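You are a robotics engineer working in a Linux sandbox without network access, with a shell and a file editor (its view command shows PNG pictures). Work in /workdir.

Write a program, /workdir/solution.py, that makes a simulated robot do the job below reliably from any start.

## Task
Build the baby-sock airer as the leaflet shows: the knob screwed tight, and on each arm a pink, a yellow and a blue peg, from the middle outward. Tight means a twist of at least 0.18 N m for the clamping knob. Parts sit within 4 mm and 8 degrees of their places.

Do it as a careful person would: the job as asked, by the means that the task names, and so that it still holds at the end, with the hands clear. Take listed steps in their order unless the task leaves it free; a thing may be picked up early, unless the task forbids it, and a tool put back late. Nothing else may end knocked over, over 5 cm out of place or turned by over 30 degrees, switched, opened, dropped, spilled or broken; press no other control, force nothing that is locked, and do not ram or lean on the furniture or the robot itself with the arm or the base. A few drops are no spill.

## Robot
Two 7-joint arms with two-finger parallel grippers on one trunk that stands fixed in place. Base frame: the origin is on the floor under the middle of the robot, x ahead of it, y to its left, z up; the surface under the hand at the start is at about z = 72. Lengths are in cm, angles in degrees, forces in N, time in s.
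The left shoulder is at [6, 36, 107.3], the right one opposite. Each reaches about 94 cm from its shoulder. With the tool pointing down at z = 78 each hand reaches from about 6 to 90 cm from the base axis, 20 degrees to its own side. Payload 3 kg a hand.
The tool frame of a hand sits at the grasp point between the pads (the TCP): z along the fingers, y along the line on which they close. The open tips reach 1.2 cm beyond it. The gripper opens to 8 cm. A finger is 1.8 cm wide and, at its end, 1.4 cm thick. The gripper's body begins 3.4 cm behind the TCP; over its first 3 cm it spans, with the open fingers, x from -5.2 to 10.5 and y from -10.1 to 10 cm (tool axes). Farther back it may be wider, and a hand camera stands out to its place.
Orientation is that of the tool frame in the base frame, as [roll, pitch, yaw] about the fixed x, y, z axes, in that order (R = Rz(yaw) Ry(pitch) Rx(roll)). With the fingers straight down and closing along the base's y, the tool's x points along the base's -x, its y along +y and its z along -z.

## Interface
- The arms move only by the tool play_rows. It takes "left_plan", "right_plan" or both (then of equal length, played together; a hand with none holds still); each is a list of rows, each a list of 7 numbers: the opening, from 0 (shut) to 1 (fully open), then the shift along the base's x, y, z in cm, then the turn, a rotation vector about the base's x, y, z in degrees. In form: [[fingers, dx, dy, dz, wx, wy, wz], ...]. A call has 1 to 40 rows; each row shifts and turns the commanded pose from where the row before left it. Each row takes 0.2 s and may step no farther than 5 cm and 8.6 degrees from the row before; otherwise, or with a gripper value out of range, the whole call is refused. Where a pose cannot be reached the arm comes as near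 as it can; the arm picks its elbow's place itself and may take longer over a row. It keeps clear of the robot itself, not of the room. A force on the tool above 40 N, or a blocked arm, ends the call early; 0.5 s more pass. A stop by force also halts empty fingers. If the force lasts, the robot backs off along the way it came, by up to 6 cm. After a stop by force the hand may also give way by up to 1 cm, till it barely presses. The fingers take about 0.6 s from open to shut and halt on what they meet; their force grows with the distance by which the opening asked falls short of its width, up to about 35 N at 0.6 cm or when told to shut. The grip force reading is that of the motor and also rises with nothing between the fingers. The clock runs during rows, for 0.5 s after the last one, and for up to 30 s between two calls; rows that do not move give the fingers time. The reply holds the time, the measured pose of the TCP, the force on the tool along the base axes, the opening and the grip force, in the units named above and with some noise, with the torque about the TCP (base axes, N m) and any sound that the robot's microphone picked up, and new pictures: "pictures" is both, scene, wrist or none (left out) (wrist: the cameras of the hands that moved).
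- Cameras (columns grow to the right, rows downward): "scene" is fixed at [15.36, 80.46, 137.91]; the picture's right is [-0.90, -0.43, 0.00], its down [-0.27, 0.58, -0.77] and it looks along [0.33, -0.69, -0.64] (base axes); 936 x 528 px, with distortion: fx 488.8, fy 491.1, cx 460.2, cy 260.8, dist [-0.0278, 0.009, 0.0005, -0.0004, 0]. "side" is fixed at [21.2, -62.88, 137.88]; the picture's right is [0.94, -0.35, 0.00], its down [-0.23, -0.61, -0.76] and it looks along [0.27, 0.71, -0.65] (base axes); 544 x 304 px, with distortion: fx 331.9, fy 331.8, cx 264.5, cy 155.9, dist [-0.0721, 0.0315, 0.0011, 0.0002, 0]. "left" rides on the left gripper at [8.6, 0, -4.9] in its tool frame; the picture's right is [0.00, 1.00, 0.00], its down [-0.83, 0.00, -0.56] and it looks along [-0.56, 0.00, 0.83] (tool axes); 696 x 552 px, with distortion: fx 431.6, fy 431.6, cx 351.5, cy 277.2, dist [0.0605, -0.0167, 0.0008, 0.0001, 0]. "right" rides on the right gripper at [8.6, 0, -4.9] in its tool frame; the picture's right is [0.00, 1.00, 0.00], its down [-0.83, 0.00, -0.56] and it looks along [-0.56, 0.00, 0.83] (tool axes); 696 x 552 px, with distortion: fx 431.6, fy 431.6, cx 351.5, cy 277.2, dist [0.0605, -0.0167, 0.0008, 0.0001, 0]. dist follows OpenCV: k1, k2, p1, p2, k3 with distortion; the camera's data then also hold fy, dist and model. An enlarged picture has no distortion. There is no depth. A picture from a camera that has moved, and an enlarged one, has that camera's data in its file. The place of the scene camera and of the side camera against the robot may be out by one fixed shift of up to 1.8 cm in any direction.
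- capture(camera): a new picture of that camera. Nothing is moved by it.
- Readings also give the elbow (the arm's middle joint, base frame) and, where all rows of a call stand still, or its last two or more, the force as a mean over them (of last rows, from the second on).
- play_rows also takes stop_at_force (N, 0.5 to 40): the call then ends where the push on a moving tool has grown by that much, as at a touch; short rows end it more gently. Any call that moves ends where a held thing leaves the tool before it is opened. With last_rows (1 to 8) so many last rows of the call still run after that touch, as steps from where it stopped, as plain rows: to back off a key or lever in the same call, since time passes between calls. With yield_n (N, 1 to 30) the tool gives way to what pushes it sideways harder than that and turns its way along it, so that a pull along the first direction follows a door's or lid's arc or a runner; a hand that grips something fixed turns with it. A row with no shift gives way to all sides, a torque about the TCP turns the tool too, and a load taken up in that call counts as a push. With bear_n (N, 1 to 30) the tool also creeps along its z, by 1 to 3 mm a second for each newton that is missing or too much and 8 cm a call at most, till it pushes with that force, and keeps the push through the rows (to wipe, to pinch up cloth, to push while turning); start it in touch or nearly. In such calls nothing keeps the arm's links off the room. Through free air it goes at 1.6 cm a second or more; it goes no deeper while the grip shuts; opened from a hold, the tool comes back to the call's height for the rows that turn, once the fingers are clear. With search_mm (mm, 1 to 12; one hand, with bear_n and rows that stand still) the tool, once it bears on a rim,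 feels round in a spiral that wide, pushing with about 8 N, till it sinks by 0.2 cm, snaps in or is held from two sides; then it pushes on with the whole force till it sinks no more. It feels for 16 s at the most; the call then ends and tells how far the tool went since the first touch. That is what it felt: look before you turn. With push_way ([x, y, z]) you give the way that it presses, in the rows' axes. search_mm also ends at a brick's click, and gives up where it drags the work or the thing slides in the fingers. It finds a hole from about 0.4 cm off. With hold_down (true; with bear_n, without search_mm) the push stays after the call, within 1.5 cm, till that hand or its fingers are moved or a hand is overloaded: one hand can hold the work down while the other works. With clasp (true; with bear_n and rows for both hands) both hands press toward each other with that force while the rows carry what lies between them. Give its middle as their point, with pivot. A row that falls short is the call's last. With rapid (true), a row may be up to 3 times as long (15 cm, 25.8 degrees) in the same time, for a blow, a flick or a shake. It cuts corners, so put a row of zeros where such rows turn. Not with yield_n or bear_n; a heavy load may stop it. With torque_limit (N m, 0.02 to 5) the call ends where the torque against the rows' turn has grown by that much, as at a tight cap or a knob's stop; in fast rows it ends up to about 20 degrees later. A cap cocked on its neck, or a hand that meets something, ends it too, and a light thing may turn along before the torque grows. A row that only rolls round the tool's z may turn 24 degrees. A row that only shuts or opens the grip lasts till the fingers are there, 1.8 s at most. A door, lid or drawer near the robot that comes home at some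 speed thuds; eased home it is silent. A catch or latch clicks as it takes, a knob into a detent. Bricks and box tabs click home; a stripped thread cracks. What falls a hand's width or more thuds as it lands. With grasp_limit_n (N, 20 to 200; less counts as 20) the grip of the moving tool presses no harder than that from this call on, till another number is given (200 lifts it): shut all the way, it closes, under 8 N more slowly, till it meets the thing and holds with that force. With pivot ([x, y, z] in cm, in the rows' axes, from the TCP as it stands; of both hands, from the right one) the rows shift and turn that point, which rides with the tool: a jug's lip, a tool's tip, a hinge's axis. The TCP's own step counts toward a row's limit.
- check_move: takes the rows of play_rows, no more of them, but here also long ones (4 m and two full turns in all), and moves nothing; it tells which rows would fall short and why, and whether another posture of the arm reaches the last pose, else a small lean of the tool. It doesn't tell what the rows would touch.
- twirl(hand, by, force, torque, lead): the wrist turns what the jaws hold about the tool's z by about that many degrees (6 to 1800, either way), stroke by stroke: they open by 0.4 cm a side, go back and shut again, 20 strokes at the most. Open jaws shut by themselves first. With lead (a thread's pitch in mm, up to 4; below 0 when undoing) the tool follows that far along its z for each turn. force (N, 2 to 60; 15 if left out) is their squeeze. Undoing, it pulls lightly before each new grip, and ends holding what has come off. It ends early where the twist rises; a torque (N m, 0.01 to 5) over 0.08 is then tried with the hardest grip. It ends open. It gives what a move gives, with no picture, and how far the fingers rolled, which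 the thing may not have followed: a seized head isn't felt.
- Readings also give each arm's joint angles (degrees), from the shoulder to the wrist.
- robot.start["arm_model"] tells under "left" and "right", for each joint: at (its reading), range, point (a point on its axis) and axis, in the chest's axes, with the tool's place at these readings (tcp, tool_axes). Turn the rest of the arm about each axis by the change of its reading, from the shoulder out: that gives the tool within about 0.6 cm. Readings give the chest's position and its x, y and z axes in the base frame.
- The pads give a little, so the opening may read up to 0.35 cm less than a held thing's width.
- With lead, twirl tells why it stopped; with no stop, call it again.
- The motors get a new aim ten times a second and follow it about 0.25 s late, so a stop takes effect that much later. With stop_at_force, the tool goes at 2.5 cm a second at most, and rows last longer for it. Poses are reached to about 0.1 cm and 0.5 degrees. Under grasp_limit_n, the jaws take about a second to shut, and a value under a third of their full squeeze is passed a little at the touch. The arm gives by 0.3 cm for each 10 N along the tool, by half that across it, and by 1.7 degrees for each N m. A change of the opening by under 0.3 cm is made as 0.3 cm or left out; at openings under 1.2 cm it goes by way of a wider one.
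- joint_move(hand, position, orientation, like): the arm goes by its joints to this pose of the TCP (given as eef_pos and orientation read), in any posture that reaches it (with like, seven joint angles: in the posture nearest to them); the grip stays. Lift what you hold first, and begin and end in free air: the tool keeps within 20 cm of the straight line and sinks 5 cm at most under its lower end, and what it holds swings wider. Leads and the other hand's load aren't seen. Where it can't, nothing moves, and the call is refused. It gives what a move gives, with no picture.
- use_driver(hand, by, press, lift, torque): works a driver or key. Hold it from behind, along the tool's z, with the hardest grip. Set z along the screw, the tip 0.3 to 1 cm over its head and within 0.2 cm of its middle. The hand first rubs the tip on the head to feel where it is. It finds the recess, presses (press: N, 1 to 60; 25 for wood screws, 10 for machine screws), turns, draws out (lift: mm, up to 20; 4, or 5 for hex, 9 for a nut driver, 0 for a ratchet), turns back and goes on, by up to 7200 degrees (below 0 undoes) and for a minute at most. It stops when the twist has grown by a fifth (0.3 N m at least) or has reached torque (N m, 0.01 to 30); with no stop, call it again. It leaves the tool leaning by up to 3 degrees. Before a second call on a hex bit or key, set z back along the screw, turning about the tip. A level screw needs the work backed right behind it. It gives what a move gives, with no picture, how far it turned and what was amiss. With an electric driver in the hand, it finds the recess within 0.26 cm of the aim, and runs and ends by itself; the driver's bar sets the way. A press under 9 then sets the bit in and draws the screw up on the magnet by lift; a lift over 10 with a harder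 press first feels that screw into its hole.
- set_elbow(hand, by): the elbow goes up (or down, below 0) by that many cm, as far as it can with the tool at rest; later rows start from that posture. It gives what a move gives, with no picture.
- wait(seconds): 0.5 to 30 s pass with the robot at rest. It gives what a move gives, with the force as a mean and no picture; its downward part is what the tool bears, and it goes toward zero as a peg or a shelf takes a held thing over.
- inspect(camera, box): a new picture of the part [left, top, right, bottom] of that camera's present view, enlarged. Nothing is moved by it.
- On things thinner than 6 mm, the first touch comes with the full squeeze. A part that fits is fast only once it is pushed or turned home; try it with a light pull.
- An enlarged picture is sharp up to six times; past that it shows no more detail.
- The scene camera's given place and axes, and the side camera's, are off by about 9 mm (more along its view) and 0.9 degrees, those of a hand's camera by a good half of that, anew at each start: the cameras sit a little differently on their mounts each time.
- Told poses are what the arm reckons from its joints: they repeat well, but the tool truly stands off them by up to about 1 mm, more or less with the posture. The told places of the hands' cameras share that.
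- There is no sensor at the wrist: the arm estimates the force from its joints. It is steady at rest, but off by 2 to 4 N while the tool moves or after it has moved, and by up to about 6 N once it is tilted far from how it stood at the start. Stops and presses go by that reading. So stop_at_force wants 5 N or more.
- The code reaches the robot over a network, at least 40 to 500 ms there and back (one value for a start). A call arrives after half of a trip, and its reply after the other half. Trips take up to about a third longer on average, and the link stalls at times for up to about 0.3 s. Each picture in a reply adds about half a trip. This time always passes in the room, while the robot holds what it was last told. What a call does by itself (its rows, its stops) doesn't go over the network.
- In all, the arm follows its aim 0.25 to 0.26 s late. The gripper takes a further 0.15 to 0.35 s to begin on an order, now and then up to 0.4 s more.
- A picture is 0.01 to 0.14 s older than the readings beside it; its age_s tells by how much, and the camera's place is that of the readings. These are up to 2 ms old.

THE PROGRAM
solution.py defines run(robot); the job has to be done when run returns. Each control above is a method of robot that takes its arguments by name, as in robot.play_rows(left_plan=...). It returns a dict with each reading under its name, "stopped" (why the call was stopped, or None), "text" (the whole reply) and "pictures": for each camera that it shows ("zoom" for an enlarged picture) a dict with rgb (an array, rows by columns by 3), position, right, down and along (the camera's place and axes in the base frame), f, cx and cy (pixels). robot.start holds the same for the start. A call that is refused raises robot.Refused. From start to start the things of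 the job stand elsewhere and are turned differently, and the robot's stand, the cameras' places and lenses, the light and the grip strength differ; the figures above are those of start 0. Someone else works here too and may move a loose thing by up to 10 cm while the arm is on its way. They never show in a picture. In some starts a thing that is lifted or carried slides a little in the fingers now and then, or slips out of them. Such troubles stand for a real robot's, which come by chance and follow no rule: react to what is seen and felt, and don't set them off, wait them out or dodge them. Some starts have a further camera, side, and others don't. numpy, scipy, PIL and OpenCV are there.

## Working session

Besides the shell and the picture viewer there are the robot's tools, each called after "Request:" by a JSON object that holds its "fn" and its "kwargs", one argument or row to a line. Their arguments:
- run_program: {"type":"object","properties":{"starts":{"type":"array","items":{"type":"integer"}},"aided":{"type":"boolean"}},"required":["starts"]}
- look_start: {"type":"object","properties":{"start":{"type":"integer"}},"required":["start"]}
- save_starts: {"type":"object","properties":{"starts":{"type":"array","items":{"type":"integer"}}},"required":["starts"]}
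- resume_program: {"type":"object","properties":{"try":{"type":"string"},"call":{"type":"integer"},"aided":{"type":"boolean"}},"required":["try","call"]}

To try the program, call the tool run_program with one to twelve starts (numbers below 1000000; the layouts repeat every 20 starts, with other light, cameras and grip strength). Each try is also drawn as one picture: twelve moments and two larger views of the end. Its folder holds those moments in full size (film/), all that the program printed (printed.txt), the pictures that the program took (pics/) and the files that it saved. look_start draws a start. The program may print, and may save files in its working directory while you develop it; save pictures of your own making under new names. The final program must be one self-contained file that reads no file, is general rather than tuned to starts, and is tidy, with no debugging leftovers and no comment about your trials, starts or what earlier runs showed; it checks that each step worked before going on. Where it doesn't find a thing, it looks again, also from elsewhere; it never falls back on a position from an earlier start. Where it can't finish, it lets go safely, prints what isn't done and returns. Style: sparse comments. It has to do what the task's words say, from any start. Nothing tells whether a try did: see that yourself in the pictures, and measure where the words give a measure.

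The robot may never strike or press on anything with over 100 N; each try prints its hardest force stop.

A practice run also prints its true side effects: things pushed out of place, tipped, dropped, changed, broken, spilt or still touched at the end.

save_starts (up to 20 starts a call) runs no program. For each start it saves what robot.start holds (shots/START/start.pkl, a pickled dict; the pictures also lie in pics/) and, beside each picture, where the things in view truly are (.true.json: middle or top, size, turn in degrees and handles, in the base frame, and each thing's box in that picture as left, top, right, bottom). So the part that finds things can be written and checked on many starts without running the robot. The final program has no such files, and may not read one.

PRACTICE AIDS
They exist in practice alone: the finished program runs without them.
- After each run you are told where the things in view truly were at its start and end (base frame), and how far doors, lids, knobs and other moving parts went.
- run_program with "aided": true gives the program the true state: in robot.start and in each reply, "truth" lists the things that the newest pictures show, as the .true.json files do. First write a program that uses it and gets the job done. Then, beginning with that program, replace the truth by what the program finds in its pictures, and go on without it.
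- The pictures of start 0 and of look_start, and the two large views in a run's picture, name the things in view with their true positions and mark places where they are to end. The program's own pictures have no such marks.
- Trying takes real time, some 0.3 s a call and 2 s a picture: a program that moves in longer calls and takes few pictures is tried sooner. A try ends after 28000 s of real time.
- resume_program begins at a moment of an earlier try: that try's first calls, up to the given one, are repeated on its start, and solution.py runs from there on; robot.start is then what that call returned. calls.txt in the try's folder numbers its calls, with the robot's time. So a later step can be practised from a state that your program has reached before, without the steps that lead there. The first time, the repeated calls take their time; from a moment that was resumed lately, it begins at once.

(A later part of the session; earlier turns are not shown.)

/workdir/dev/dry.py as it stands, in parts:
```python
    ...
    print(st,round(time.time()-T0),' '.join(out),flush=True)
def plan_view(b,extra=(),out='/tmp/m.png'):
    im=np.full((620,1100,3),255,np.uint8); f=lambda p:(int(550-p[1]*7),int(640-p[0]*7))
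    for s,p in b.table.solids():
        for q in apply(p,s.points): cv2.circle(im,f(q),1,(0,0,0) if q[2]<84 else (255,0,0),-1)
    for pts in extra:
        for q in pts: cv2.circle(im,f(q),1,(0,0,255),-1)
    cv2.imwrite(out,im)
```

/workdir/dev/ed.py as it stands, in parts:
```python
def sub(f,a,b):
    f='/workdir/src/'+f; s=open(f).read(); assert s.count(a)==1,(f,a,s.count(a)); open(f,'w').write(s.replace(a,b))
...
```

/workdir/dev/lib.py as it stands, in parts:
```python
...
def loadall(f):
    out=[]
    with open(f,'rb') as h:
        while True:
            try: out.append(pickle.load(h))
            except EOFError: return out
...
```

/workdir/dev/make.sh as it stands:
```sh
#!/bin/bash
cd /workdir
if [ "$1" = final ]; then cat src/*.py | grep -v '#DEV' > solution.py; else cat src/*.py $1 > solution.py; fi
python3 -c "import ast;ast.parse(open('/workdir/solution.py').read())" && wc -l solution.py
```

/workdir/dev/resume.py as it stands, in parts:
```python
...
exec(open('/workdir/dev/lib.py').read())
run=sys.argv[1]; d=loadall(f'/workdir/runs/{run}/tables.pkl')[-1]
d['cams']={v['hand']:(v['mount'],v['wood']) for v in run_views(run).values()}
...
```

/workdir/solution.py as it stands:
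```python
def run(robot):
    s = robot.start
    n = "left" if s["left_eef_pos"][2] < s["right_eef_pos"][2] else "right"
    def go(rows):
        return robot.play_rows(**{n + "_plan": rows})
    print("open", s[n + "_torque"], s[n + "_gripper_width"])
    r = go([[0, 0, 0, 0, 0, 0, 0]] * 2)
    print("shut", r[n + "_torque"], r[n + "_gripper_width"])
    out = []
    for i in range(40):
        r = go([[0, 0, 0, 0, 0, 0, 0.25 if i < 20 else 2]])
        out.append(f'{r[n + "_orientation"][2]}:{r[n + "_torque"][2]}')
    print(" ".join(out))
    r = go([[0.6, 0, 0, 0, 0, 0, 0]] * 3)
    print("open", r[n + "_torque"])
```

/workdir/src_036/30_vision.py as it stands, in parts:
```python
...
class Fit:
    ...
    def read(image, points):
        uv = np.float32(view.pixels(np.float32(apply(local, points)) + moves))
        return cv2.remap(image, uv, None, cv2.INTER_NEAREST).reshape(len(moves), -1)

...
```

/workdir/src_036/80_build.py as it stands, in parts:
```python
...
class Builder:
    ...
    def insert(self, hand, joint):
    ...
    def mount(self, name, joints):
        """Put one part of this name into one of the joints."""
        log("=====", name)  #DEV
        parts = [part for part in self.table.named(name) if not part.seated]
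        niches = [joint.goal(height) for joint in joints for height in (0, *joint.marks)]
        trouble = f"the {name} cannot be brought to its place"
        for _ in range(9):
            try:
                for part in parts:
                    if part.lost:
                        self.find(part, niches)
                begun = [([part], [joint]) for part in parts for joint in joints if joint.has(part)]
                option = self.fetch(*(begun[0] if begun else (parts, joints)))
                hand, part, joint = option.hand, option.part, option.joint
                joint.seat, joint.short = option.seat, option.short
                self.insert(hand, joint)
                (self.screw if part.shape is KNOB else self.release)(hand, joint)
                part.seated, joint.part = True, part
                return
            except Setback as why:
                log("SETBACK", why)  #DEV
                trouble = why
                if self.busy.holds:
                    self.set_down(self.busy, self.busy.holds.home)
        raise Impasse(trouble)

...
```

```bash
cd /workdir; python3 - <<'E'
import sys; sys.path.insert(0,'dev')
from ed import *
sub('80_build.py','''                trouble = why
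''','''                print(f"Trying again: {why}.")
                trouble = why
''')
E
dev/make.sh final; cp solution.py final_038.py; diff final_036.py solution.py
```

```text
2069 solution.py
2011a2012
>                 print(f"Trying again: {why}.")
```

Request:
{"fn": "run_program", "kwargs": {
  "starts": [112,113,114,115,116,117,118,119,244,362,488,590]
}}

```text
start 112: the program ran to its end; ended at 746 s after 320 calls; force stops 0; side effects: none; picture: runs/038_start112/film.png
truly, at the start (base frame, cm): weighted airer foot middle [52.0, 13.2, 74.3], turned -154.0 degrees; drip dish middle [52.0, 44.4, 73.4], turned -90.0 degrees; square mast middle [38.0, 32.5, 80.8], turned -90.0 degrees; square hub middle [37.0, 48.1, 73.6], turned -125.0 degrees; airer arm middle [52.5, -10.2, 74.4], turned 8.0 degrees; pink hanging peg middle [36.5, -19.5, 76.4], turned -82.0 degrees; yellow hanging peg middle [41.5, -14.7, 76.4], turned -82.0 degrees; blue hanging peg middle [35.4, -11.5, 76.4], turned -82.0 degrees; airer arm middle [53.3, -16.2, 74.4], turned 8.0 degrees; pink hanging peg middle [38.1, -31.3, 76.4], turned -82.0 degrees; yellow hanging peg middle [43.1, -26.6, 76.4], turned -82.0 degrees; blue hanging peg middle [37.0, -23.4, 76.4], turned -82.0 degrees; airer arm middle [54.1, -22.1, 74.4], turned 8.0 degrees; pink hanging peg middle [42.0, -18.7, 76.4], turned -82.0 degrees; yellow hanging peg middle [35.9, -15.5, 76.4], turned -82.0 degrees; blue hanging peg middle [41.0, -10.8, 76.4], turned -82.0 degrees
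truly, at the end (base frame, cm): weighted airer foot middle [52.0, 13.2, 74.3], turned -154.0 degrees; drip dish middle [52.0, 13.2, 74.5], turned -109.0 degrees; square mast middle [51.9, 13.2, 81.9], turned -64.0 degrees; square hub middle [51.9, 13.2, 86.8], turned -154.0 degrees; airer arm middle [55.3, 6.5, 87.4], turned -63.0 degrees; pink hanging peg middle [54.4, 8.3, 86.6], turned -63.0 degrees; yellow hanging peg middle [47.9, 21.3, 86.6], turned -64.0 degrees; blue hanging peg middle [63.1, 18.6, 86.6], turned 25.0 degrees; airer arm middle [58.7, 16.5, 87.4], turned 26.0 degrees; pink hanging peg middle [56.9, 15.6, 86.6], turned 26.0 degrees; yellow hanging peg middle [43.8, 9.3, 86.6], turned 26.0 degrees; blue hanging peg middle [57.6, 2.2, 86.7], turned -62.0 degrees; airer arm middle [48.6, 20.0, 87.4], turned 116.0 degrees; pink hanging peg middle [49.5, 18.3, 86.6], turned -64.0 degrees; yellow hanging peg middle [60.0, 17.1, 86.6], turned -154.0 degrees; blue hanging peg middle [46.4, 24.4, 86.6], turned -64.0 degrees

start 113: the program ran to its end; ended at 765 s after 314 calls; force stops 0; side effects: none; picture: runs/038_start113/film.png
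truly, at the start (base frame, cm): weighted airer foot middle [42.8, 19.8, 74.3], turned 44.0 degrees; drip dish middle [47.1, 56.2, 73.4], turned -94.0 degrees; square mast middle [32.5, 45.1, 80.8], turned -94.0 degrees; square hub middle [32.2, 51.5, 73.6], turned 76.0 degrees; airer arm middle [46.8, -3.1, 74.4], turned 2.0 degrees; pink hanging peg middle [29.8, -10.6, 76.4], turned -88.0 degrees; yellow hanging peg middle [35.3, -6.4, 76.4], turned -88.0 degrees; blue hanging peg middle [29.6, -2.6, 76.4], turned -88.0 degrees; airer arm middle [46.9, -9.1, 74.4], turned 2.0 degrees; pink hanging peg middle [30.1, -22.6, 76.4], turned -88.0 degrees; yellow hanging peg middle [35.6, -18.4, 76.4], turned -88.0 degrees; blue hanging peg middle [29.9, -14.6, 76.4], turned -88.0 degrees; airer arm middle [47.1, -15.1, 74.4], turned 2.0 degrees; pink hanging peg middle [35.4, -10.4, 76.4], turned -88.0 degrees; yellow hanging peg middle [29.7, -6.6, 76.4], turned -88.0 degrees; blue hanging peg middle [35.2, -2.4, 76.4], turned -88.0 degrees
truly, at the end (base frame, cm): weighted airer foot middle [42.8, 19.8, 74.3], turned 44.0 degrees; drip dish middle [42.8, 19.8, 74.5], turned -140.0 degrees; square mast middle [42.8, 19.7, 81.9], turned -136.0 degrees; square hub middle [42.8, 19.8, 86.8], turned 133.0 degrees; airer arm middle [37.3, 14.6, 87.4], turned -137.0 degrees; pink hanging peg middle [38.9, 23.8, 86.6], turned -46.0 degrees; yellow hanging peg middle [36.2, 13.6, 86.7], turned -136.0 degrees; blue hanging peg middle [34.1, 28.6, 86.6], turned -45.0 degrees; airer arm middle [48.0, 14.3, 87.4], turned -46.0 degrees; pink hanging peg middle [46.9, 23.5, 86.6], turned 43.0 degrees; yellow hanging peg middle [49.4, 25.8, 86.6], turned 44.0 degrees; blue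 hanging peg middle [51.4, 10.8, 86.6], turned -47.0 degrees; airer arm middle [48.3, 24.9, 87.4], turned 43.0 degrees; pink hanging peg middle [38.7, 15.9, 86.6], turned -137.0 degrees; yellow hanging peg middle [36.5, 26.2, 86.6], turned -46.0 degrees; blue hanging peg middle [33.7, 11.2, 86.7], turned -137.0 degrees

start 114: the program ran to its end; ended at 875 s after 318 calls; force stops 0; side effects: none; picture: runs/038_start114/film.png
truly, at the start (base frame, cm): weighted airer foot middle [48.6, 4.9, 74.3], turned 158.0 degrees; drip dish middle [50.9, 46.3, 73.4], turned -86.0 degrees; square mast middle [37.8, 33.4, 80.8], turned -86.0 degrees; square hub middle [37.9, 39.7, 73.6], turned 4.0 degrees; airer arm middle [52.5, -12.4, 74.4], turned -1.0 degrees; pink hanging peg middle [35.3, -19.3, 76.4], turned -91.0 degrees; yellow hanging peg middle [40.9, -15.3, 76.4], turned -91.0 degrees; blue hanging peg middle [35.3, -11.3, 76.4], turned -91.0 degrees; airer arm middle [52.4, -18.4, 74.4], turned -1.0 degrees; pink hanging peg middle [35.2, -31.3, 76.4], turned -91.0 degrees; yellow hanging peg middle [40.8, -27.3, 76.4], turned -91.0 degrees; blue hanging peg middle [35.2, -23.3, 76.4], turned -91.0 degrees; airer arm middle [52.4, -24.4, 74.4], turned -1.0 degrees; pink hanging peg middle [40.9, -19.3, 76.4], turned -91.0 degrees; yellow hanging peg middle [35.3, -15.3, 76.4], turned -91.0 degrees; blue hanging peg middle [40.9, -11.3, 76.4], turned -91.0 degrees
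truly, at the end (base frame, cm): weighted airer foot middle [48.3, 4.8, 74.3], turned 153.0 degrees; drip dish middle [48.3, 4.8, 74.5], turned -159.0 degrees; square mast middle [48.3, 4.8, 81.9], turned -117.0 degrees; square hub middle [48.3, 4.8, 86.8], turned -28.0 degrees; airer arm middle [54.9, 1.2, 87.4], turned -28.0 degrees; pink hanging peg middle [45.6, -0.1, 86.6], turned -118.0 degrees; yellow hanging peg middle [40.3, 9.0, 86.6], turned -27.0 degrees; blue hanging peg middle [37.3, 10.5, 86.6], turned -28.0 degrees; airer arm middle [44.7, -1.8, 87.4], turned -118.0 degrees; pink hanging peg middle [53.2, 2.2, 86.6], turned -28.0 degrees; yellow hanging peg middle [56.2, 0.6, 86.6], turned -29.0 degrees; blue hanging peg middle [42.4, -6.1, 86.7], turned -119.0 degrees; airer arm middle [41.6, 8.3, 87.4], turned 153.0 degrees; pink hanging peg middle [50.9, 9.8, 86.6], turned -118.0 degrees; yellow hanging peg middle [52.5, 12.7, 86.6], turned -119.0 degrees; blue hanging peg middle [54.1, 15.7, 86.6], turned -120.0 degrees

start 115: the program ran to its end; ended at 772 s after 323 calls; force stops 0; side effects: none; picture: runs/038_start115/film.png
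truly, at the start (base frame, cm): weighted airer foot middle [51.9, 12.5, 74.3], turned 105.0 degrees; drip dish middle [56.3, 44.9, 73.4], turned -86.0 degrees; square mast middle [43.3, 31.9, 80.8], turned -86.0 degrees; square hub middle [42.3, 44.4, 73.6], turned -86.0 degrees; airer arm middle [59.8, -13.0, 74.4], turned -6.0 degrees; pink hanging peg middle [42.0, -18.2, 76.4], turned -96.0 degrees; yellow hanging peg middle [48.0, -14.8, 76.4], turned -96.0 degrees; blue hanging peg middle [42.9, -10.2, 76.4], turned -96.0 degrees; airer arm middle [59.2, -19.0, 74.4], turned -6.0 degrees; pink hanging peg middle [40.8, -30.1, 76.4], turned -96.0 degrees; yellow hanging peg middle [46.8, -26.7, 76.4], turned -96.0 degrees; blue hanging peg middle [41.6, -22.1, 76.4], turned -96.0 degrees; airer arm middle [58.6, -24.9, 74.4], turned -6.0 degrees; pink hanging peg middle [47.6, -18.8, 76.4], turned -96.0 degrees; yellow hanging peg middle [42.5, -14.2, 76.4], turned -96.0 degrees; blue hanging peg middle [48.5, -10.8, 76.4], turned -96.0 degrees
truly, at the end (base frame, cm): weighted airer foot middle [51.9, 12.6, 74.3], turned 102.0 degrees; drip dish middle [51.9, 12.6, 74.5], turned -119.0 degrees; square mast middle [52.0, 12.6, 81.9], turned -78.0 degrees; square hub middle [52.0, 12.6, 86.8], turned -168.0 degrees; airer arm middle [59.4, 13.9, 87.4], turned 10.0 degrees; pink hanging peg middle [57.4, 13.6, 86.6], turned 10.0 degrees; yellow hanging peg middle [54.0, 3.8, 86.6], turned -76.0 degrees; blue hanging peg middle [64.1, 14.7, 86.6], turned 10.0 degrees; airer arm middle [53.7, 5.2, 87.4], turned -76.0 degrees; pink hanging peg middle [53.2, 7.1, 86.6], turned -76.0 degrees; yellow hanging peg middle [43.2, 10.7, 86.6], turned 13.0 degrees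; blue hanging peg middle [54.8, 0.5, 86.6], turned -76.0 degrees; airer arm middle [50.4, 20.0, 87.4], turned 102.0 degrees; pink hanging peg middle [50.8, 18.0, 86.6], turned -78.0 degrees; yellow hanging peg middle [50.1, 21.4, 86.6], turned -78.0 degrees; blue hanging peg middle [49.3, 24.7, 86.6], turned -79.0 degrees

start 116: the program ran to its end; ended at 766 s after 326 calls; force stops 0; side effects: none; picture: runs/038_start116/film.png
truly, at the start (base frame, cm): weighted airer foot middle [49.0, 14.6, 74.3], turned 116.0 degrees; drip dish middle [52.2, 46.2, 73.4], turned -91.0 degrees; square mast middle [38.1, 34.4, 80.8], turned -91.0 degrees; square hub middle [37.9, 42.9, 73.6], turned -4.0 degrees; airer arm middle [51.9, -11.7, 74.4], turned -1.0 degrees; pink hanging peg middle [34.6, -18.4, 76.4], turned -91.0 degrees; yellow hanging peg middle [40.3, -14.5, 76.4], turned -91.0 degrees; blue hanging peg middle [34.8, -10.4, 76.4], turned -91.0 degrees; airer arm middle [51.8, -17.7, 74.4], turned -1.0 degrees; pink hanging peg middle [34.5, -30.4, 76.4], turned -91.0 degrees; yellow hanging peg middle [40.1, -26.5, 76.4], turned -91.0 degrees; blue hanging peg middle [34.6, -22.4, 76.4], turned -91.0 degrees; airer arm middle [51.7, -23.7, 74.4], turned -1.0 degrees; pink hanging peg middle [40.2, -18.5, 76.4], turned -91.0 degrees; yellow hanging peg middle [34.7, -14.4, 76.4], turned -91.0 degrees; blue hanging peg middle [40.4, -10.5, 76.4], turned -91.0 degrees
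truly, at the end (base frame, cm): weighted airer foot middle [49.0, 14.6, 74.3], turned 116.0 degrees; drip dish middle [49.0, 14.5, 74.5], turned -111.0 degrees; square mast middle [49.0, 14.6, 81.9], turned -155.0 degrees; square hub middle [49.0, 14.6, 86.8], turned -67.0 degrees; airer arm middle [51.9, 7.7, 87.4], turned -67.0 degrees; pink hanging peg middle [46.7, 19.8, 86.6], turned -67.0 degrees; yellow hanging peg middle [45.4, 22.9, 86.6], turned -66.0 degrees; blue hanging peg middle [44.0, 26.0, 86.6], turned -67.0 degrees; airer arm middle [55.9, 17.6, 87.4], turned 23.0 degrees; pink hanging peg middle [54.1, 16.9, 86.6], turned 23.0 degrees; yellow hanging peg middle [40.8, 10.8, 86.6], turned 26.0 degrees; blue hanging peg middle [60.4, 19.5, 86.6], turned 23.0 degrees; airer arm middle [46.0, 21.6, 87.4], turned 114.0 degrees; pink hanging peg middle [51.2, 9.5, 86.6], turned -67.0 degrees; yellow hanging peg middle [52.5, 6.4, 86.6], turned -67.0 degrees; blue hanging peg middle [37.8, 9.4, 86.7], turned -154.0 degrees

start 117: the program ran to its end; ended at 703 s after 313 calls; force stops 0; side effects: none; picture: runs/038_start117/film.png
truly, at the start (base frame, cm): weighted airer foot middle [48.8, 6.8, 74.3], turned 67.0 degrees; drip dish middle [53.0, 45.0, 73.4], turned -90.0 degrees; square mast middle [39.1, 33.0, 80.8], turned -90.0 degrees; square hub middle [37.7, 49.5, 73.6], turned -66.0 degrees; airer arm middle [53.4, -13.0, 74.4], turned 1.0 degrees; pink hanging peg middle [36.4, -20.4, 76.4], turned -89.0 degrees; yellow hanging peg middle [41.9, -16.3, 76.4], turned -89.0 degrees; blue hanging peg middle [36.2, -12.4, 76.4], turned -89.0 degrees; airer arm middle [53.5, -19.0, 74.4], turned 1.0 degrees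; pink hanging peg middle [36.7, -32.4, 76.4], turned -89.0 degrees; yellow hanging peg middle [42.2, -28.3, 76.4], turned -89.0 degrees; blue hanging peg middle [36.5, -24.4, 76.4], turned -89.0 degrees; airer arm middle [53.7, -25.0, 74.4], turned 1.0 degrees; pink hanging peg middle [42.0, -20.3, 76.4], turned -89.0 degrees; yellow hanging peg middle [36.3, -16.4, 76.4], turned -89.0 degrees; blue hanging peg middle [41.8, -12.3, 76.4], turned -89.0 degrees
truly, at the end (base frame, cm): weighted airer foot middle [48.6, 6.7, 74.3], turned 66.0 degrees; drip dish middle [48.5, 6.8, 74.5], turned -114.0 degrees; square mast middle [48.5, 6.7, 81.9], turned -114.0 degrees; square hub middle [48.5, 6.7, 86.8], turned -114.0 degrees; airer arm middle [45.4, -0.2, 87.4], turned -114.0 degrees; pink hanging peg middle [53.6, 4.4, 86.6], turned -25.0 degrees; yellow hanging peg middle [40.2, 10.2, 86.6], turned -22.0 degrees; blue hanging peg middle [43.5, -4.6, 86.7], turned -114.0 degrees; airer arm middle [51.6, 13.6, 87.4], turned 66.0 degrees; pink hanging peg middle [50.8, 11.8, 86.6], turned -114.0 degrees; yellow hanging peg middle [56.6, 2.9, 86.6], turned -25.0 degrees; blue hanging peg middle [53.6, 18.0, 86.6], turned -114.0 degrees; airer arm middle [55.4, 3.5, 87.4], turned -25.0 degrees; pink hanging peg middle [46.2, 1.6, 86.6], turned -114.0 degrees; yellow hanging peg middle [52.2, 15.0, 86.6], turned -115.0 degrees; blue hanging peg middle [59.8, 1.5, 86.7], turned -26.0 degrees

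start 118: the program ran to its end; ended at 683 s after 304 calls; force stops 0; side effects: none; picture: runs/038_start118/film.png
truly, at the start (base frame, cm): weighted airer foot middle [55.4, 25.8, 74.3], turned -34.0 degrees; drip dish middle [57.0, 55.1, 73.4], turned -92.0 degrees; square mast middle [42.8, 43.5, 80.8], turned -92.0 degrees; square hub middle [42.8, 59.3, 73.6], turned -3.0 degrees; airer arm middle [58.8, -0.1, 74.4], turned 4.0 degrees; pink hanging peg middle [42.1, -8.2, 76.4], turned -86.0 degrees; yellow hanging peg middle [47.5, -3.8, 76.4], turned -86.0 degrees; blue hanging peg middle [41.6, -0.2, 76.4], turned -86.0 degrees; airer arm middle [59.2, -6.1, 74.4], turned 4.0 degrees; pink hanging peg middle [42.9, -20.2, 76.4], turned -86.0 degrees; yellow hanging peg middle [48.2, -15.8, 76.4], turned -86.0 degrees; blue hanging peg middle [42.4, -12.2, 76.4], turned -86.0 degrees; airer arm middle [59.6, -12.1, 74.4], turned 4.0 degrees; pink hanging peg middle [47.7, -7.8, 76.4], turned -86.0 degrees; yellow hanging peg middle [41.9, -4.2, 76.4], turned -86.0 degrees; blue hanging peg middle [47.2, 0.2, 76.4], turned -86.0 degrees
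truly, at the end (base frame, cm): weighted airer foot middle [55.3, 25.7, 74.3], turned -37.0 degrees; drip dish middle [55.3, 25.7, 74.5], turned -128.0 degrees; square mast middle [55.3, 25.7, 81.9], turned -127.0 degrees; square hub middle [55.3, 25.7, 86.8], turned -39.0 degrees; airer arm middle [50.5, 19.8, 87.4], turned -129.0 degrees; pink hanging peg middle [58.9, 30.0, 86.6], turned -129.0 degrees; yellow hanging peg middle [61.0, 32.7, 86.6], turned -130.0 degrees; blue hanging peg middle [63.2, 35.3, 86.6], turned -129.0 degrees; airer arm middle [61.2, 21.0, 87.4], turned -38.0 degrees; pink hanging peg middle [59.7, 22.3, 86.6], turned -38.0 degrees; yellow hanging peg middle [48.3, 31.3, 86.6], turned -38.0 degrees; blue hanging peg middle [65.0, 18.0, 86.7], turned -38.0 degrees; airer arm middle [60.1, 31.6, 87.4], turned 50.0 degrees; pink hanging peg middle [51.7, 21.4, 86.6], turned -129.0 degrees; yellow hanging peg middle [49.7, 18.7, 86.7], turned -129.0 degrees; blue hanging peg middle [47.5, 16.0, 86.7], turned -129.0 degrees

start 119: the program ran to its end; ended at 772 s after 317 calls; force stops 0; side effects: none; picture: runs/038_start119/film.png
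truly, at the start (base frame, cm): weighted airer foot middle [41.2, -2.9, 74.3], turned 26.0 degrees; drip dish middle [46.9, 34.8, 73.4], turned -90.0 degrees; square mast middle [33.0, 22.8, 80.8], turned -90.0 degrees; square hub middle [31.6, 37.0, 73.6], turned 66.0 degrees; airer arm middle [47.7, -21.7, 74.4], turned 6.0 degrees; pink hanging peg middle [31.4, -30.5, 76.4], turned -84.0 degrees; yellow hanging peg middle [36.6, -25.9, 76.4], turned -84.0 degrees; blue hanging peg middle [30.6, -22.6, 76.4], turned -84.0 degrees; airer arm middle [48.4, -27.6, 74.4], turned 6.0 degrees; pink hanging peg middle [32.8, -42.4, 76.4], turned -84.0 degrees; yellow hanging peg middle [37.9, -37.9, 76.4], turned -84.0 degrees; blue hanging peg middle [31.9, -34.5, 76.4], turned -84.0 degrees; airer arm middle [49.0, -33.6, 74.4], turned 6.0 degrees; pink hanging peg middle [37.0, -29.9, 76.4], turned -84.0 degrees; yellow hanging peg middle [31.0, -26.5, 76.4], turned -84.0 degrees; blue hanging peg middle [36.1, -22.0, 76.4], turned -84.0 degrees
truly, at the end (base frame, cm): weighted airer foot middle [41.2, -2.9, 74.3], turned 26.0 degrees; drip dish middle [41.2, -2.9, 74.5], turned -154.0 degrees; square mast middle [41.2, -2.9, 81.9], turned -155.0 degrees; square hub middle [41.1, -2.9, 86.8], turned 25.0 degrees; airer arm middle [44.2, -9.7, 87.4], turned -66.0 degrees; pink hanging peg middle [43.4, -7.9, 86.6], turned -66.0 degrees; yellow hanging peg middle [49.3, 0.9, 86.6], turned -154.0 degrees; blue hanging peg middle [46.2, -14.2, 86.6], turned -67.0 degrees; airer arm middle [48.0, 0.3, 87.4], turned 25.0 degrees; pink hanging peg middle [46.2, -0.5, 86.6], turned 25.0 degrees; yellow hanging peg middle [33.1, -6.9, 86.7], turned 27.0 degrees;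 blue hanging peg middle [52.3, 2.4, 86.6], turned 26.0 degrees; airer arm middle [34.4, -6.2, 87.4], turned -153.0 degrees; pink hanging peg middle [38.8, 2.2, 86.6], turned -66.0 degrees; yellow hanging peg middle [37.5, 5.3, 86.6], turned -66.0 degrees; blue hanging peg middle [36.1, 8.5, 86.6], turned -66.0 degrees

start 244: the program ran to its end; ended at 1050 s after 334 calls; force stops 0; side effects: none; picture: runs/038_start244/film.png
truly, at the start (base frame, cm): weighted airer foot middle [59.2, 5.7, 74.3], turned -177.0 degrees; drip dish middle [63.0, 35.0, 73.4], turned -90.0 degrees; square mast middle [49.1, 23.0, 80.8], turned -90.0 degrees; square hub middle [49.5, 30.5, 73.6], turned 53.0 degrees; airer arm middle [62.1, -22.7, 74.4], turned 1.0 degrees; pink hanging peg middle [45.1, -29.8, 76.4], turned -89.0 degrees; yellow hanging peg middle [50.6, -25.8, 76.4], turned -89.0 degrees; blue hanging peg middle [45.0, -21.8, 76.4], turned -89.0 degrees; airer arm middle [62.2, -28.7, 74.4], turned 1.0 degrees; pink hanging peg middle [45.2, -41.8, 76.4], turned -89.0 degrees; yellow hanging peg middle [50.7, -37.8, 76.4], turned -89.0 degrees; blue hanging peg middle [45.1, -33.8, 76.4], turned -89.0 degrees; airer arm middle [62.2, -34.7, 74.4], turned 1.0 degrees; pink hanging peg middle [50.7, -29.8, 76.4], turned -89.0 degrees; yellow hanging peg middle [45.0, -25.8, 76.4], turned -89.0 degrees; blue hanging peg middle [50.6, -21.8, 76.4], turned -89.0 degrees
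truly, at the end (base frame, cm): weighted airer foot middle [59.2, 5.6, 74.3], turned -177.0 degrees; drip dish middle [59.2, 5.6, 74.5], turned -135.0 degrees; square mast middle [59.2, 5.6, 81.9], turned -87.0 degrees; square hub middle [59.2, 5.6, 86.8], turned 2.0 degrees; airer arm middle [59.5, -1.9, 87.4], turned -87.0 degrees; pink hanging peg middle [59.4, 0.1, 86.6], turned -88.0 degrees; yellow hanging peg middle [59.0, 14.6, 86.6], turned -89.0 degrees; blue hanging peg middle [59.7, -6.8, 86.7], turned -87.0 degrees; airer arm middle [66.8, 5.9, 87.4], turned 2.0 degrees; pink hanging peg middle [53.6, 5.4, 86.6], turned 3.0 degrees; yellow hanging peg middle [68.2, 6.0, 86.6], turned 2.0 degrees; blue hanging peg middle [46.8, 5.0, 86.6], turned 3.0 degrees; airer arm middle [59.1, 13.2, 87.4], turned 91.0 degrees; pink hanging peg middle [59.1, 11.2, 86.6], turned -89.0 degrees; yellow hanging peg middle [59.6, -3.3, 86.6], turned -87.0 degrees; blue hanging peg middle [59.0, 18.1, 86.6], turned -89.0 degrees
Trying again: the knob left the fingers.

start 362: the program ran to its end; ended at 789 s after 326 calls; force stops 0; side effects: none; picture: runs/038_start362/film.png
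truly, at the start (base frame, cm): weighted airer foot middle [45.8, -2.9, 74.3], turned 129.0 degrees; drip dish middle [46.3, 36.5, 73.4], turned -84.0 degrees; square mast middle [33.7, 23.1, 80.8], turned -84.0 degrees; square hub middle [32.3, 35.5, 73.6], turned -84.0 degrees; airer arm middle [49.5, -22.9, 74.4], turned -2.0 degrees; pink hanging peg middle [32.1, -29.3, 76.4], turned -92.0 degrees; yellow hanging peg middle [37.8, -25.5, 76.4], turned -92.0 degrees; blue hanging peg middle [32.4, -21.3, 76.4], turned -92.0 degrees; airer arm middle [49.3, -28.9, 74.4], turned -2.0 degrees; pink hanging peg middle [31.6, -41.3, 76.4], turned -92.0 degrees; yellow hanging peg middle [37.4, -37.5, 76.4], turned -92.0 degrees; blue hanging peg middle [31.9, -33.3, 76.4], turned -92.0 degrees; airer arm middle [49.0, -34.9, 74.4], turned -2.0 degrees; pink hanging peg middle [37.7, -29.5, 76.4], turned -92.0 degrees; yellow hanging peg middle [32.2, -25.3, 76.4], turned -92.0 degrees; blue hanging peg middle [38.0, -21.5, 76.4], turned -92.0 degrees
truly, at the end (base frame, cm): weighted airer foot middle [45.7, -2.9, 74.3], turned 128.0 degrees; drip dish middle [45.7, -3.0, 74.5], turned -136.0 degrees; square mast middle [45.7, -2.9, 81.9], turned -53.0 degrees; square hub middle [45.6, -2.9, 86.8], turned -144.0 degrees; airer arm middle [50.2, -8.9, 87.4], turned -52.0 degrees; pink hanging peg middle [42.4, 1.7, 86.6], turned -55.0 degrees; yellow hanging peg middle [51.1, -10.0, 86.7], turned -52.0 degrees; blue hanging peg middle [35.8, -10.4, 86.6], turned -143.0 degrees; airer arm middle [51.7, 1.7, 87.4], turned 38.0 degrees; pink hanging peg middle [41.2, -6.2, 86.6], turned 37.0 degrees; yellow hanging peg middle [40.4, 4.4, 86.6], turned -54.0 degrees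; blue hanging peg middle [53.2, -12.8, 86.7], turned -51.0 degrees; airer arm middle [39.6, -7.4, 87.4], turned -143.0 degrees; pink hanging peg middle [49.1, -7.3, 86.6], turned -52.0 degrees; yellow hanging peg middle [52.8, 2.6, 86.6], turned -142.0 degrees; blue hanging peg middle [38.4, 7.2, 86.6], turned -55.0 degrees

start 488: the program ran to its end; ended at 747 s after 319 calls; force stops 0; side effects: none; picture: runs/038_start488/film.png
truly, at the start (base frame, cm): weighted airer foot middle [40.8, 6.8, 74.3], turned -45.0 degrees; drip dish middle [46.4, 38.9, 73.4], turned -87.0 degrees; square mast middle [33.1, 26.2, 80.8], turned -87.0 degrees; square hub middle [32.4, 41.0, 73.6], turned 43.0 degrees; airer arm middle [49.4, -17.5, 74.4], turned 0.0 degrees; pink hanging peg middle [32.2, -24.5, 76.4], turned -90.0 degrees; yellow hanging peg middle [37.8, -20.5, 76.4], turned -90.0 degrees; blue hanging peg middle [32.2, -16.5, 76.4], turned -90.0 degrees; airer arm middle [49.4, -23.5, 74.4], turned 0.0 degrees; pink hanging peg middle [32.2, -36.5, 76.4], turned -90.0 degrees; yellow hanging peg middle [37.8, -32.5, 76.4], turned -90.0 degrees; blue hanging peg middle [32.2, -28.5, 76.4], turned -90.0 degrees; airer arm middle [49.4, -29.5, 74.4], turned 0.0 degrees; pink hanging peg middle [37.8, -24.5, 76.4], turned -90.0 degrees; yellow hanging peg middle [32.2, -20.5, 76.4], turned -90.0 degrees; blue hanging peg middle [37.8, -16.5, 76.4], turned -90.0 degrees
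truly, at the end (base frame, cm): weighted airer foot middle [40.8, 6.8, 74.3], turned -45.0 degrees; drip dish middle [40.8, 6.9, 74.5], turned -132.0 degrees; square mast middle [40.9, 6.8, 81.9], turned -135.0 degrees; square hub middle [40.8, 6.8, 86.8], turned -46.0 degrees; airer arm middle [35.3, 1.6, 87.4], turned -137.0 degrees; pink hanging peg middle [36.9, 10.8, 86.6], turned -45.0 degrees; yellow hanging peg middle [47.0, 0.3, 86.6], turned -46.0 degrees; blue hanging peg middle [31.8, -1.7, 86.6], turned -137.0 degrees; airer arm middle [46.1, 1.3, 87.4], turned -46.0 degrees; pink hanging peg middle [44.7, 2.7, 86.6], turned -47.0 degrees; yellow hanging peg middle [34.3, 0.6, 86.6], turned -136.0 degrees; blue hanging peg middle [32.1, 15.6, 86.6], turned -46.0 degrees; airer arm middle [46.3, 12.0, 87.4], turned 43.0 degrees; pink hanging peg middle [36.8, 3.0, 86.6], turned -136.0 degrees; yellow hanging peg middle [47.4, 12.9, 86.6], turned -137.0 degrees; blue hanging peg middle [49.9, 15.3, 86.6], turned -137.0 degrees

start 590: the program ran to its end; ended at 760 s after 315 calls; force stops 0; side effects: none; picture: runs/038_start590/film.png
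truly, at the start (base frame, cm): weighted airer foot middle [48.5, 2.8, 74.3], turned -43.0 degrees; drip dish middle [50.3, 35.7, 73.4], turned -86.0 degrees; square mast middle [37.3, 22.8, 80.8], turned -86.0 degrees; square hub middle [36.9, 33.2, 73.6], turned 105.0 degrees; airer arm middle [53.6, -22.5, 74.4], turned -6.0 degrees; pink hanging peg middle [35.9, -27.7, 76.4], turned -96.0 degrees; yellow hanging peg middle [41.8, -24.3, 76.4], turned -96.0 degrees; blue hanging peg middle [36.7, -19.8, 76.4], turned -96.0 degrees; airer arm middle [53.0, -28.5, 74.4], turned -6.0 degrees; pink hanging peg middle [34.6, -39.6, 76.4], turned -96.0 degrees; yellow hanging peg middle [40.6, -36.2, 76.4], turned -96.0 degrees; blue hanging peg middle [35.4, -31.7, 76.4], turned -96.0 degrees; airer arm middle [52.4, -34.4, 74.4], turned -6.0 degrees; pink hanging peg middle [41.4, -28.3, 76.4], turned -96.0 degrees; yellow hanging peg middle [36.3, -23.7, 76.4], turned -96.0 degrees; blue hanging peg middle [42.3, -20.3, 76.4], turned -96.0 degrees
truly, at the end (base frame, cm): weighted airer foot middle [48.5, 2.8, 74.3], turned -45.0 degrees; drip dish middle [48.6, 2.8, 74.5], turned -131.0 degrees; square mast middle [48.5, 2.8, 81.9], turned -135.0 degrees; square hub middle [48.5, 2.8, 86.8], turned 43.0 degrees; airer arm middle [53.7, -2.7, 87.4], turned -47.0 degrees; pink hanging peg middle [52.6, 6.6, 86.6], turned -137.0 degrees; yellow hanging peg middle [42.1, 9.1, 86.6], turned -45.0 degrees; blue hanging peg middle [57.6, 11.3, 86.6], turned -137.0 degrees; airer arm middle [54.0, 7.9, 87.4], turned 43.0 degrees; pink hanging peg middle [44.4, -1.1, 86.6], turned 43.0 degrees; yellow hanging peg middle [54.7, -3.8, 86.6], turned -47.0 degrees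; blue hanging peg middle [39.5, -5.8, 86.6], turned -136.0 degrees; airer arm middle [43.2, 8.2, 87.4], turned 135.0 degrees; pink hanging peg middle [44.6, 6.8, 86.6], turned -45.0 degrees; yellow hanging peg middle [55.1, 8.9, 86.6], turned -137.0 degrees; blue hanging peg middle [39.7, 11.6, 86.6], turned -44.0 degrees
```

```bash
cd /workdir; cmp solution.py runs/038_start112/solution.py && echo same file; cat runs/038_start*/printed.txt; for s in 112 113 114 115 116 117 118 119 244 362 488 590; do echo $s twirls $(grep -c twirl runs/038_start$s/calls.txt) waits $(grep -c wait runs/038_start$s/calls.txt); done | xargs
python3 - <<'E'
import glob,cv2,numpy as np
S=[112,113,114,115,116,117,118,119,244,362,488,590]
ims=[];ends=[]
for s in S:
    f=sorted(glob.glob(f'/workdir/runs/038_start{s}/pics/*.png'))[-1]
    im=cv2.imread(f); h,w=im.shape[:2]; im=im[20:h-80,120:w-120]; im=cv2.resize(im,(340,340),interpolation=cv2.INTER_AREA)
    cv2.putText(im,str(s),(5,22),0,0.7,(0,0,255),2); ims.append(im)
    e=cv2.imread(sorted(glob.glob(f'/workdir/runs/038_start{s}/film/*.png'))[-1]); e=cv2.resize(e,(500,int(500*e.shape[0]/e.shape[1])),interpolation=cv2.INTER_AREA); e=cv2.resize(e,(500,290))
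    cv2.putText(e,str(s),(5,22),0,0.7,(0,0,255),2); ends.append(e)
cv2.imwrite('/tmp/m.png',np.vstack([np.hstack(ims[i:i+4]) for i in (0,4,8)]))
cv2.imwrite('/tmp/e.png',np.vstack([np.hstack(ends[i:i+3]) for i in (0,3,6,9)]))
E
```

```text
same file
Trying again: the knob left the fingers.
112 twirls 3 waits 0 113 twirls 3 waits 0 114 twirls 3 waits 0 115 twirls 3 waits 0 116 twirls 3 waits 0 117 twirls 3 waits 0 118 twirls 3 waits 0 119 twirls 3 waits 0 244 twirls 3 waits 10 362 twirls 3 waits 0 488 twirls 3 waits 0 590 twirls 3 waits 0
```

View /tmp/m.png

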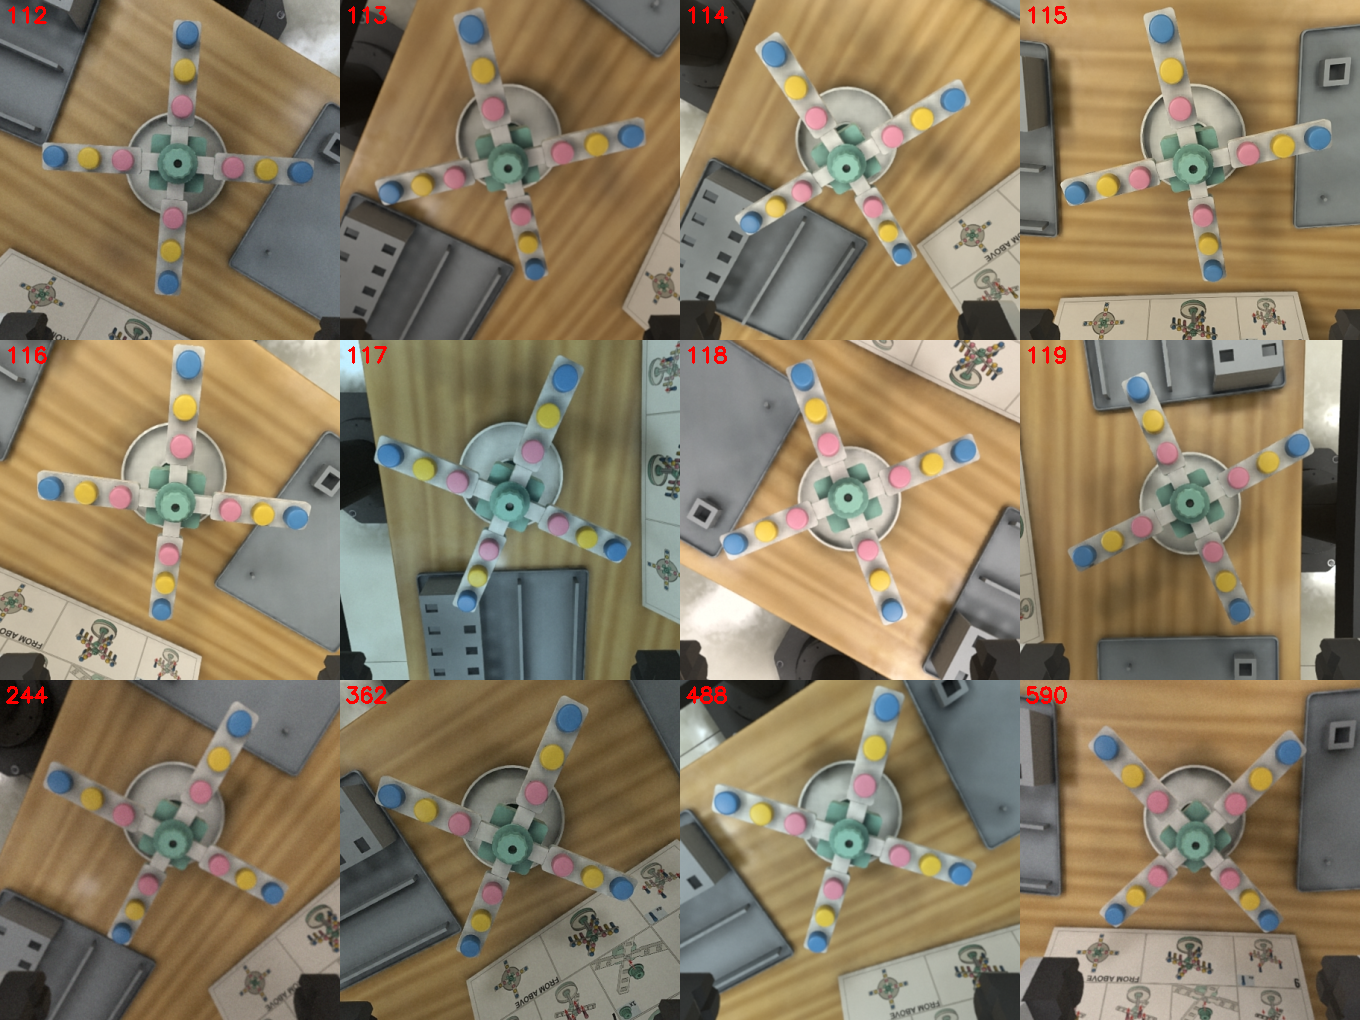

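View /tmp/e.png

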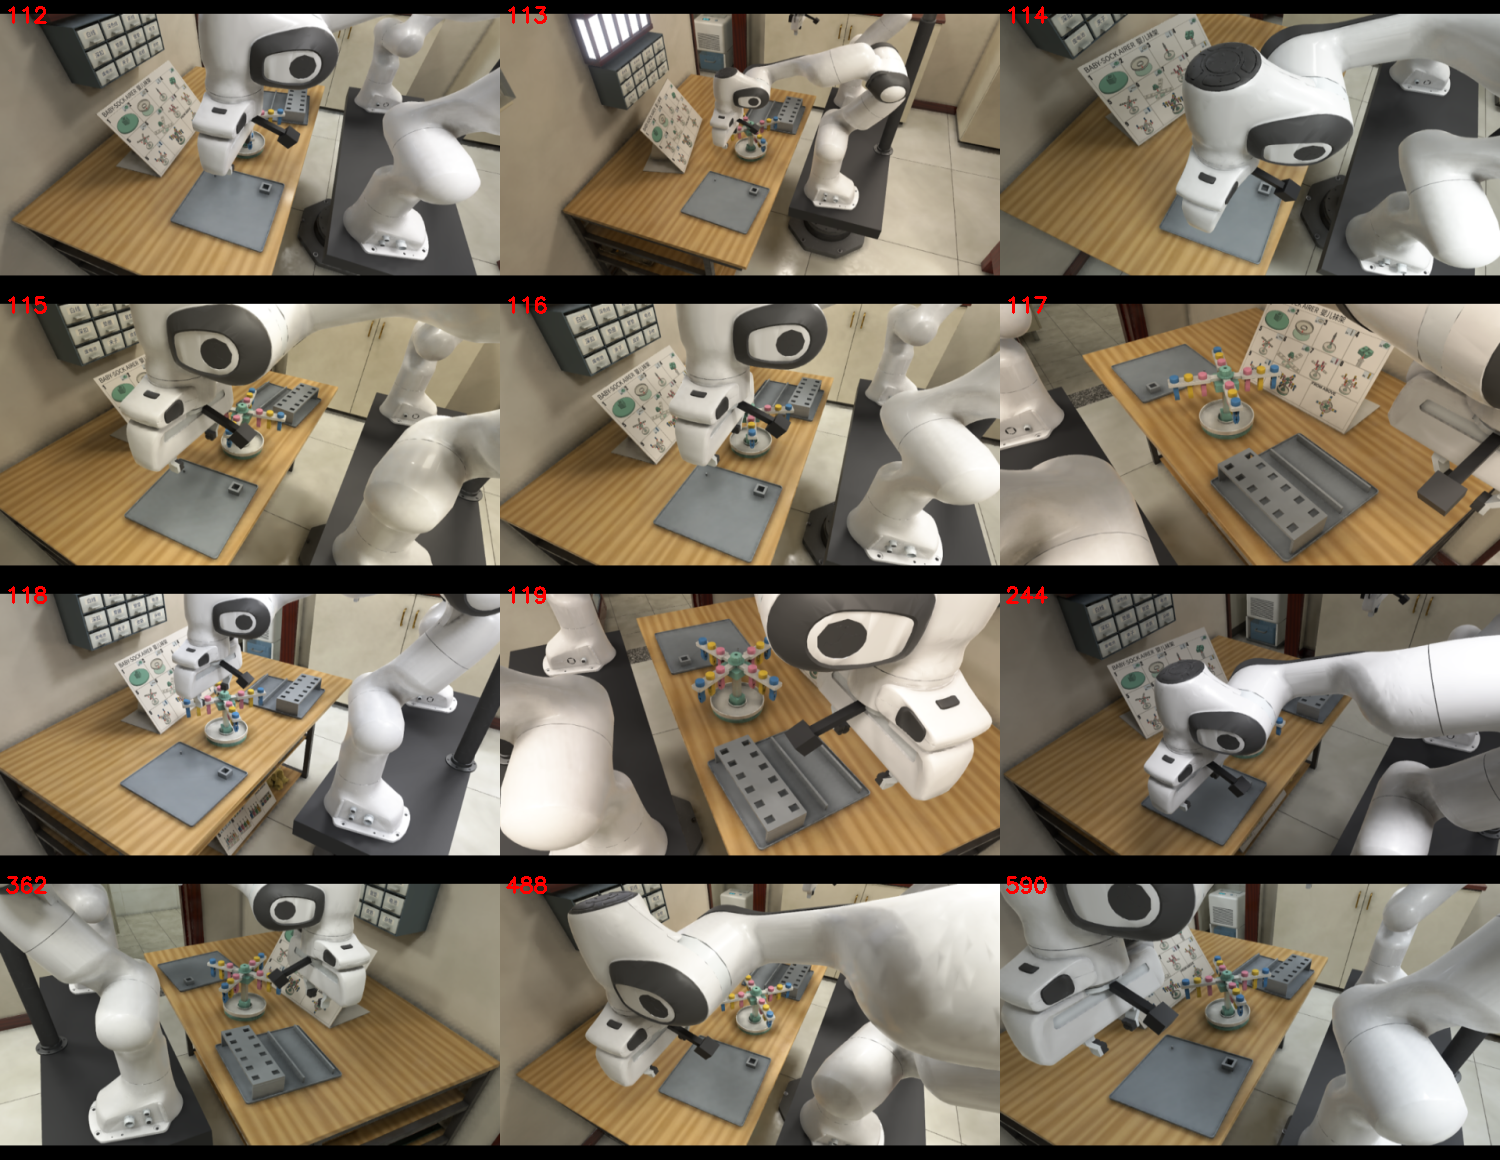

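```bash
cd /workdir; grep -n -B6 -A22 "wait" runs/038_start244/calls.txt | cut -d: -f2- | cut -d- -f2- | xargs -n 32; python3 - <<'E'
import glob,cv2,numpy as np,re
c=[l.split() for l in open('/workdir/runs/038_start244/calls.txt')]
w=[int(l[0]) for l in c if l[3]=='wait']
fs=[f for f in sorted(glob.glob('/workdir/runs/038_start244/pics/*.png')) if w[0]-4<=int(f.split('/')[-1][:3])<=w[-1]+8]
print(fs)
ims=[cv2.resize(cv2.imread(f),(440,350),interpolation=cv2.INTER_AREA) for f in fs[:3]]
cv2.imwrite('/tmp/m.png',np.hstack(ims))
E
python3 - <<'E'
exec(open('/workdir/dev/lib.py').read())
for i,d in enumerate(loadall('/workdir/runs/035_start35/tables.pkl')): print(i,d['n'],d['parts'][d['i']][0],d['parts'][d['i']][2])
E
```

```text
115 215.2 s inspect 116 219.5 s play_rows 117 224.8 s play_rows 118 224.9 s inspect 119 227.6 s play_rows 120 229.3 s play_rows 121 231.0 s wait 122 232.7 s play_rows
123 234.1 s play_rows 124 235.8 s play_rows 125 237.4 s wait 126 268.1 s wait 127 298.8 s wait 128 329.5 s wait 129 360.2 s wait 130 390.9 s wait
131 421.5 s wait 132 452.2 s wait 133 483.0 s wait 134 484.2 s play_rows 135 485.9 s play_rows 136 486.8 s play_rows 137 489.4 s play_rows 138 489.6 s capture
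139 493.5 s play_rows 140 493.7 s inspect 141 497.2 s play_rows 142 497.4 s inspect 143 504.4 s play_rows 144 504.6 s inspect 145 507.2 s play_rows 146 509.0 s play_rows
147 510.3 s play_rows 148 514.0 s play_rows 149 514.2 s inspect 150 515.7 s play_rows 151 516.6 s play_rows 152 519.0 s play_rows 153 520.4 s play_rows 154 521.7 s play_rows
155 584.7 s twirl
['/workdir/runs/038_start244/pics/121_zoom.png', '/workdir/runs/038_start244/pics/123_zoom.png', '/workdir/runs/038_start244/pics/129_zoom.png', '/workdir/runs/038_start244/pics/131_zoom.png', '/workdir/runs/038_start244/pics/134_zoom.png', '/workdir/runs/038_start244/pics/139_zoom.png']
0 36 mast True
1 112 arm True
2 166 knob True
3 172 knob False
4 184 knob True
5 190 knob False
6 202 knob True
7 208 knob False
8 220 knob True
9 226 knob False
10 241 knob True
11 247 knob False
```

View /tmp/m.png

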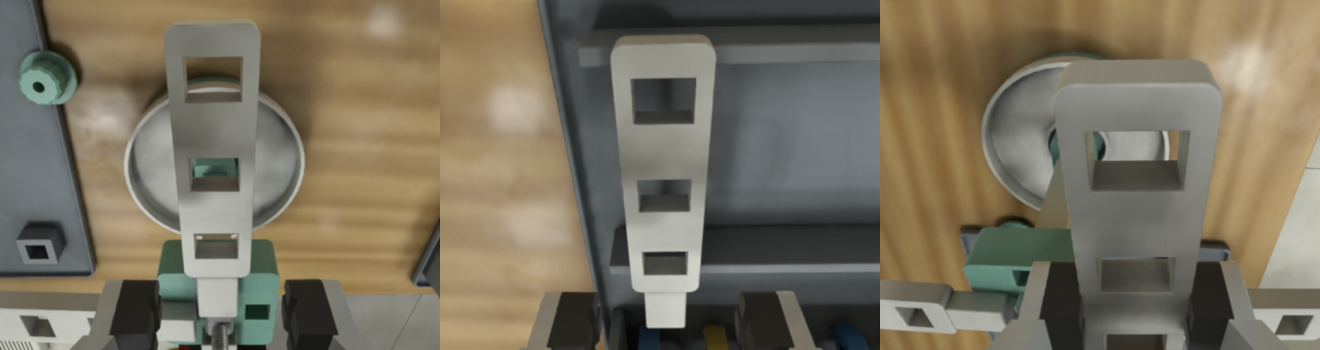

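```bash
cd /workdir; python3 - <<'E'
import glob,cv2,numpy as np,re
c=[l.split() for l in open('/workdir/runs/038_start244/calls.txt')]
pc=[int(l[0]) for l in c if l[3] in('capture','inspect')]
fs=[f for f in sorted(glob.glob('/workdir/runs/038_start244/pics/*.png')) if not f.split('/')[-1].startswith('000')]
m=dict(zip(pc,fs)); print(len(pc),len(fs))
cv2.imwrite('/tmp/m.png',np.hstack([cv2.resize(cv2.imread(m[k]),(440,350),interpolation=cv2.INTER_AREA) for k in (118,138,140)]))
E
sed "s/tables.pkl')\[-1\]/tables.pkl')[2]/" dev/resume.py > /tmp/resume2.py; python3 /tmp/resume2.py 035_start35 | head -3
```

```text
80 80
2159 solution.py
341 867.6 s play_rows
342 867.7 s inspectcut: write error: Broken pipe
Exception ignored on flushing sys.stdout:
BrokenPipeError: [Errno 32] Broken pipe
```

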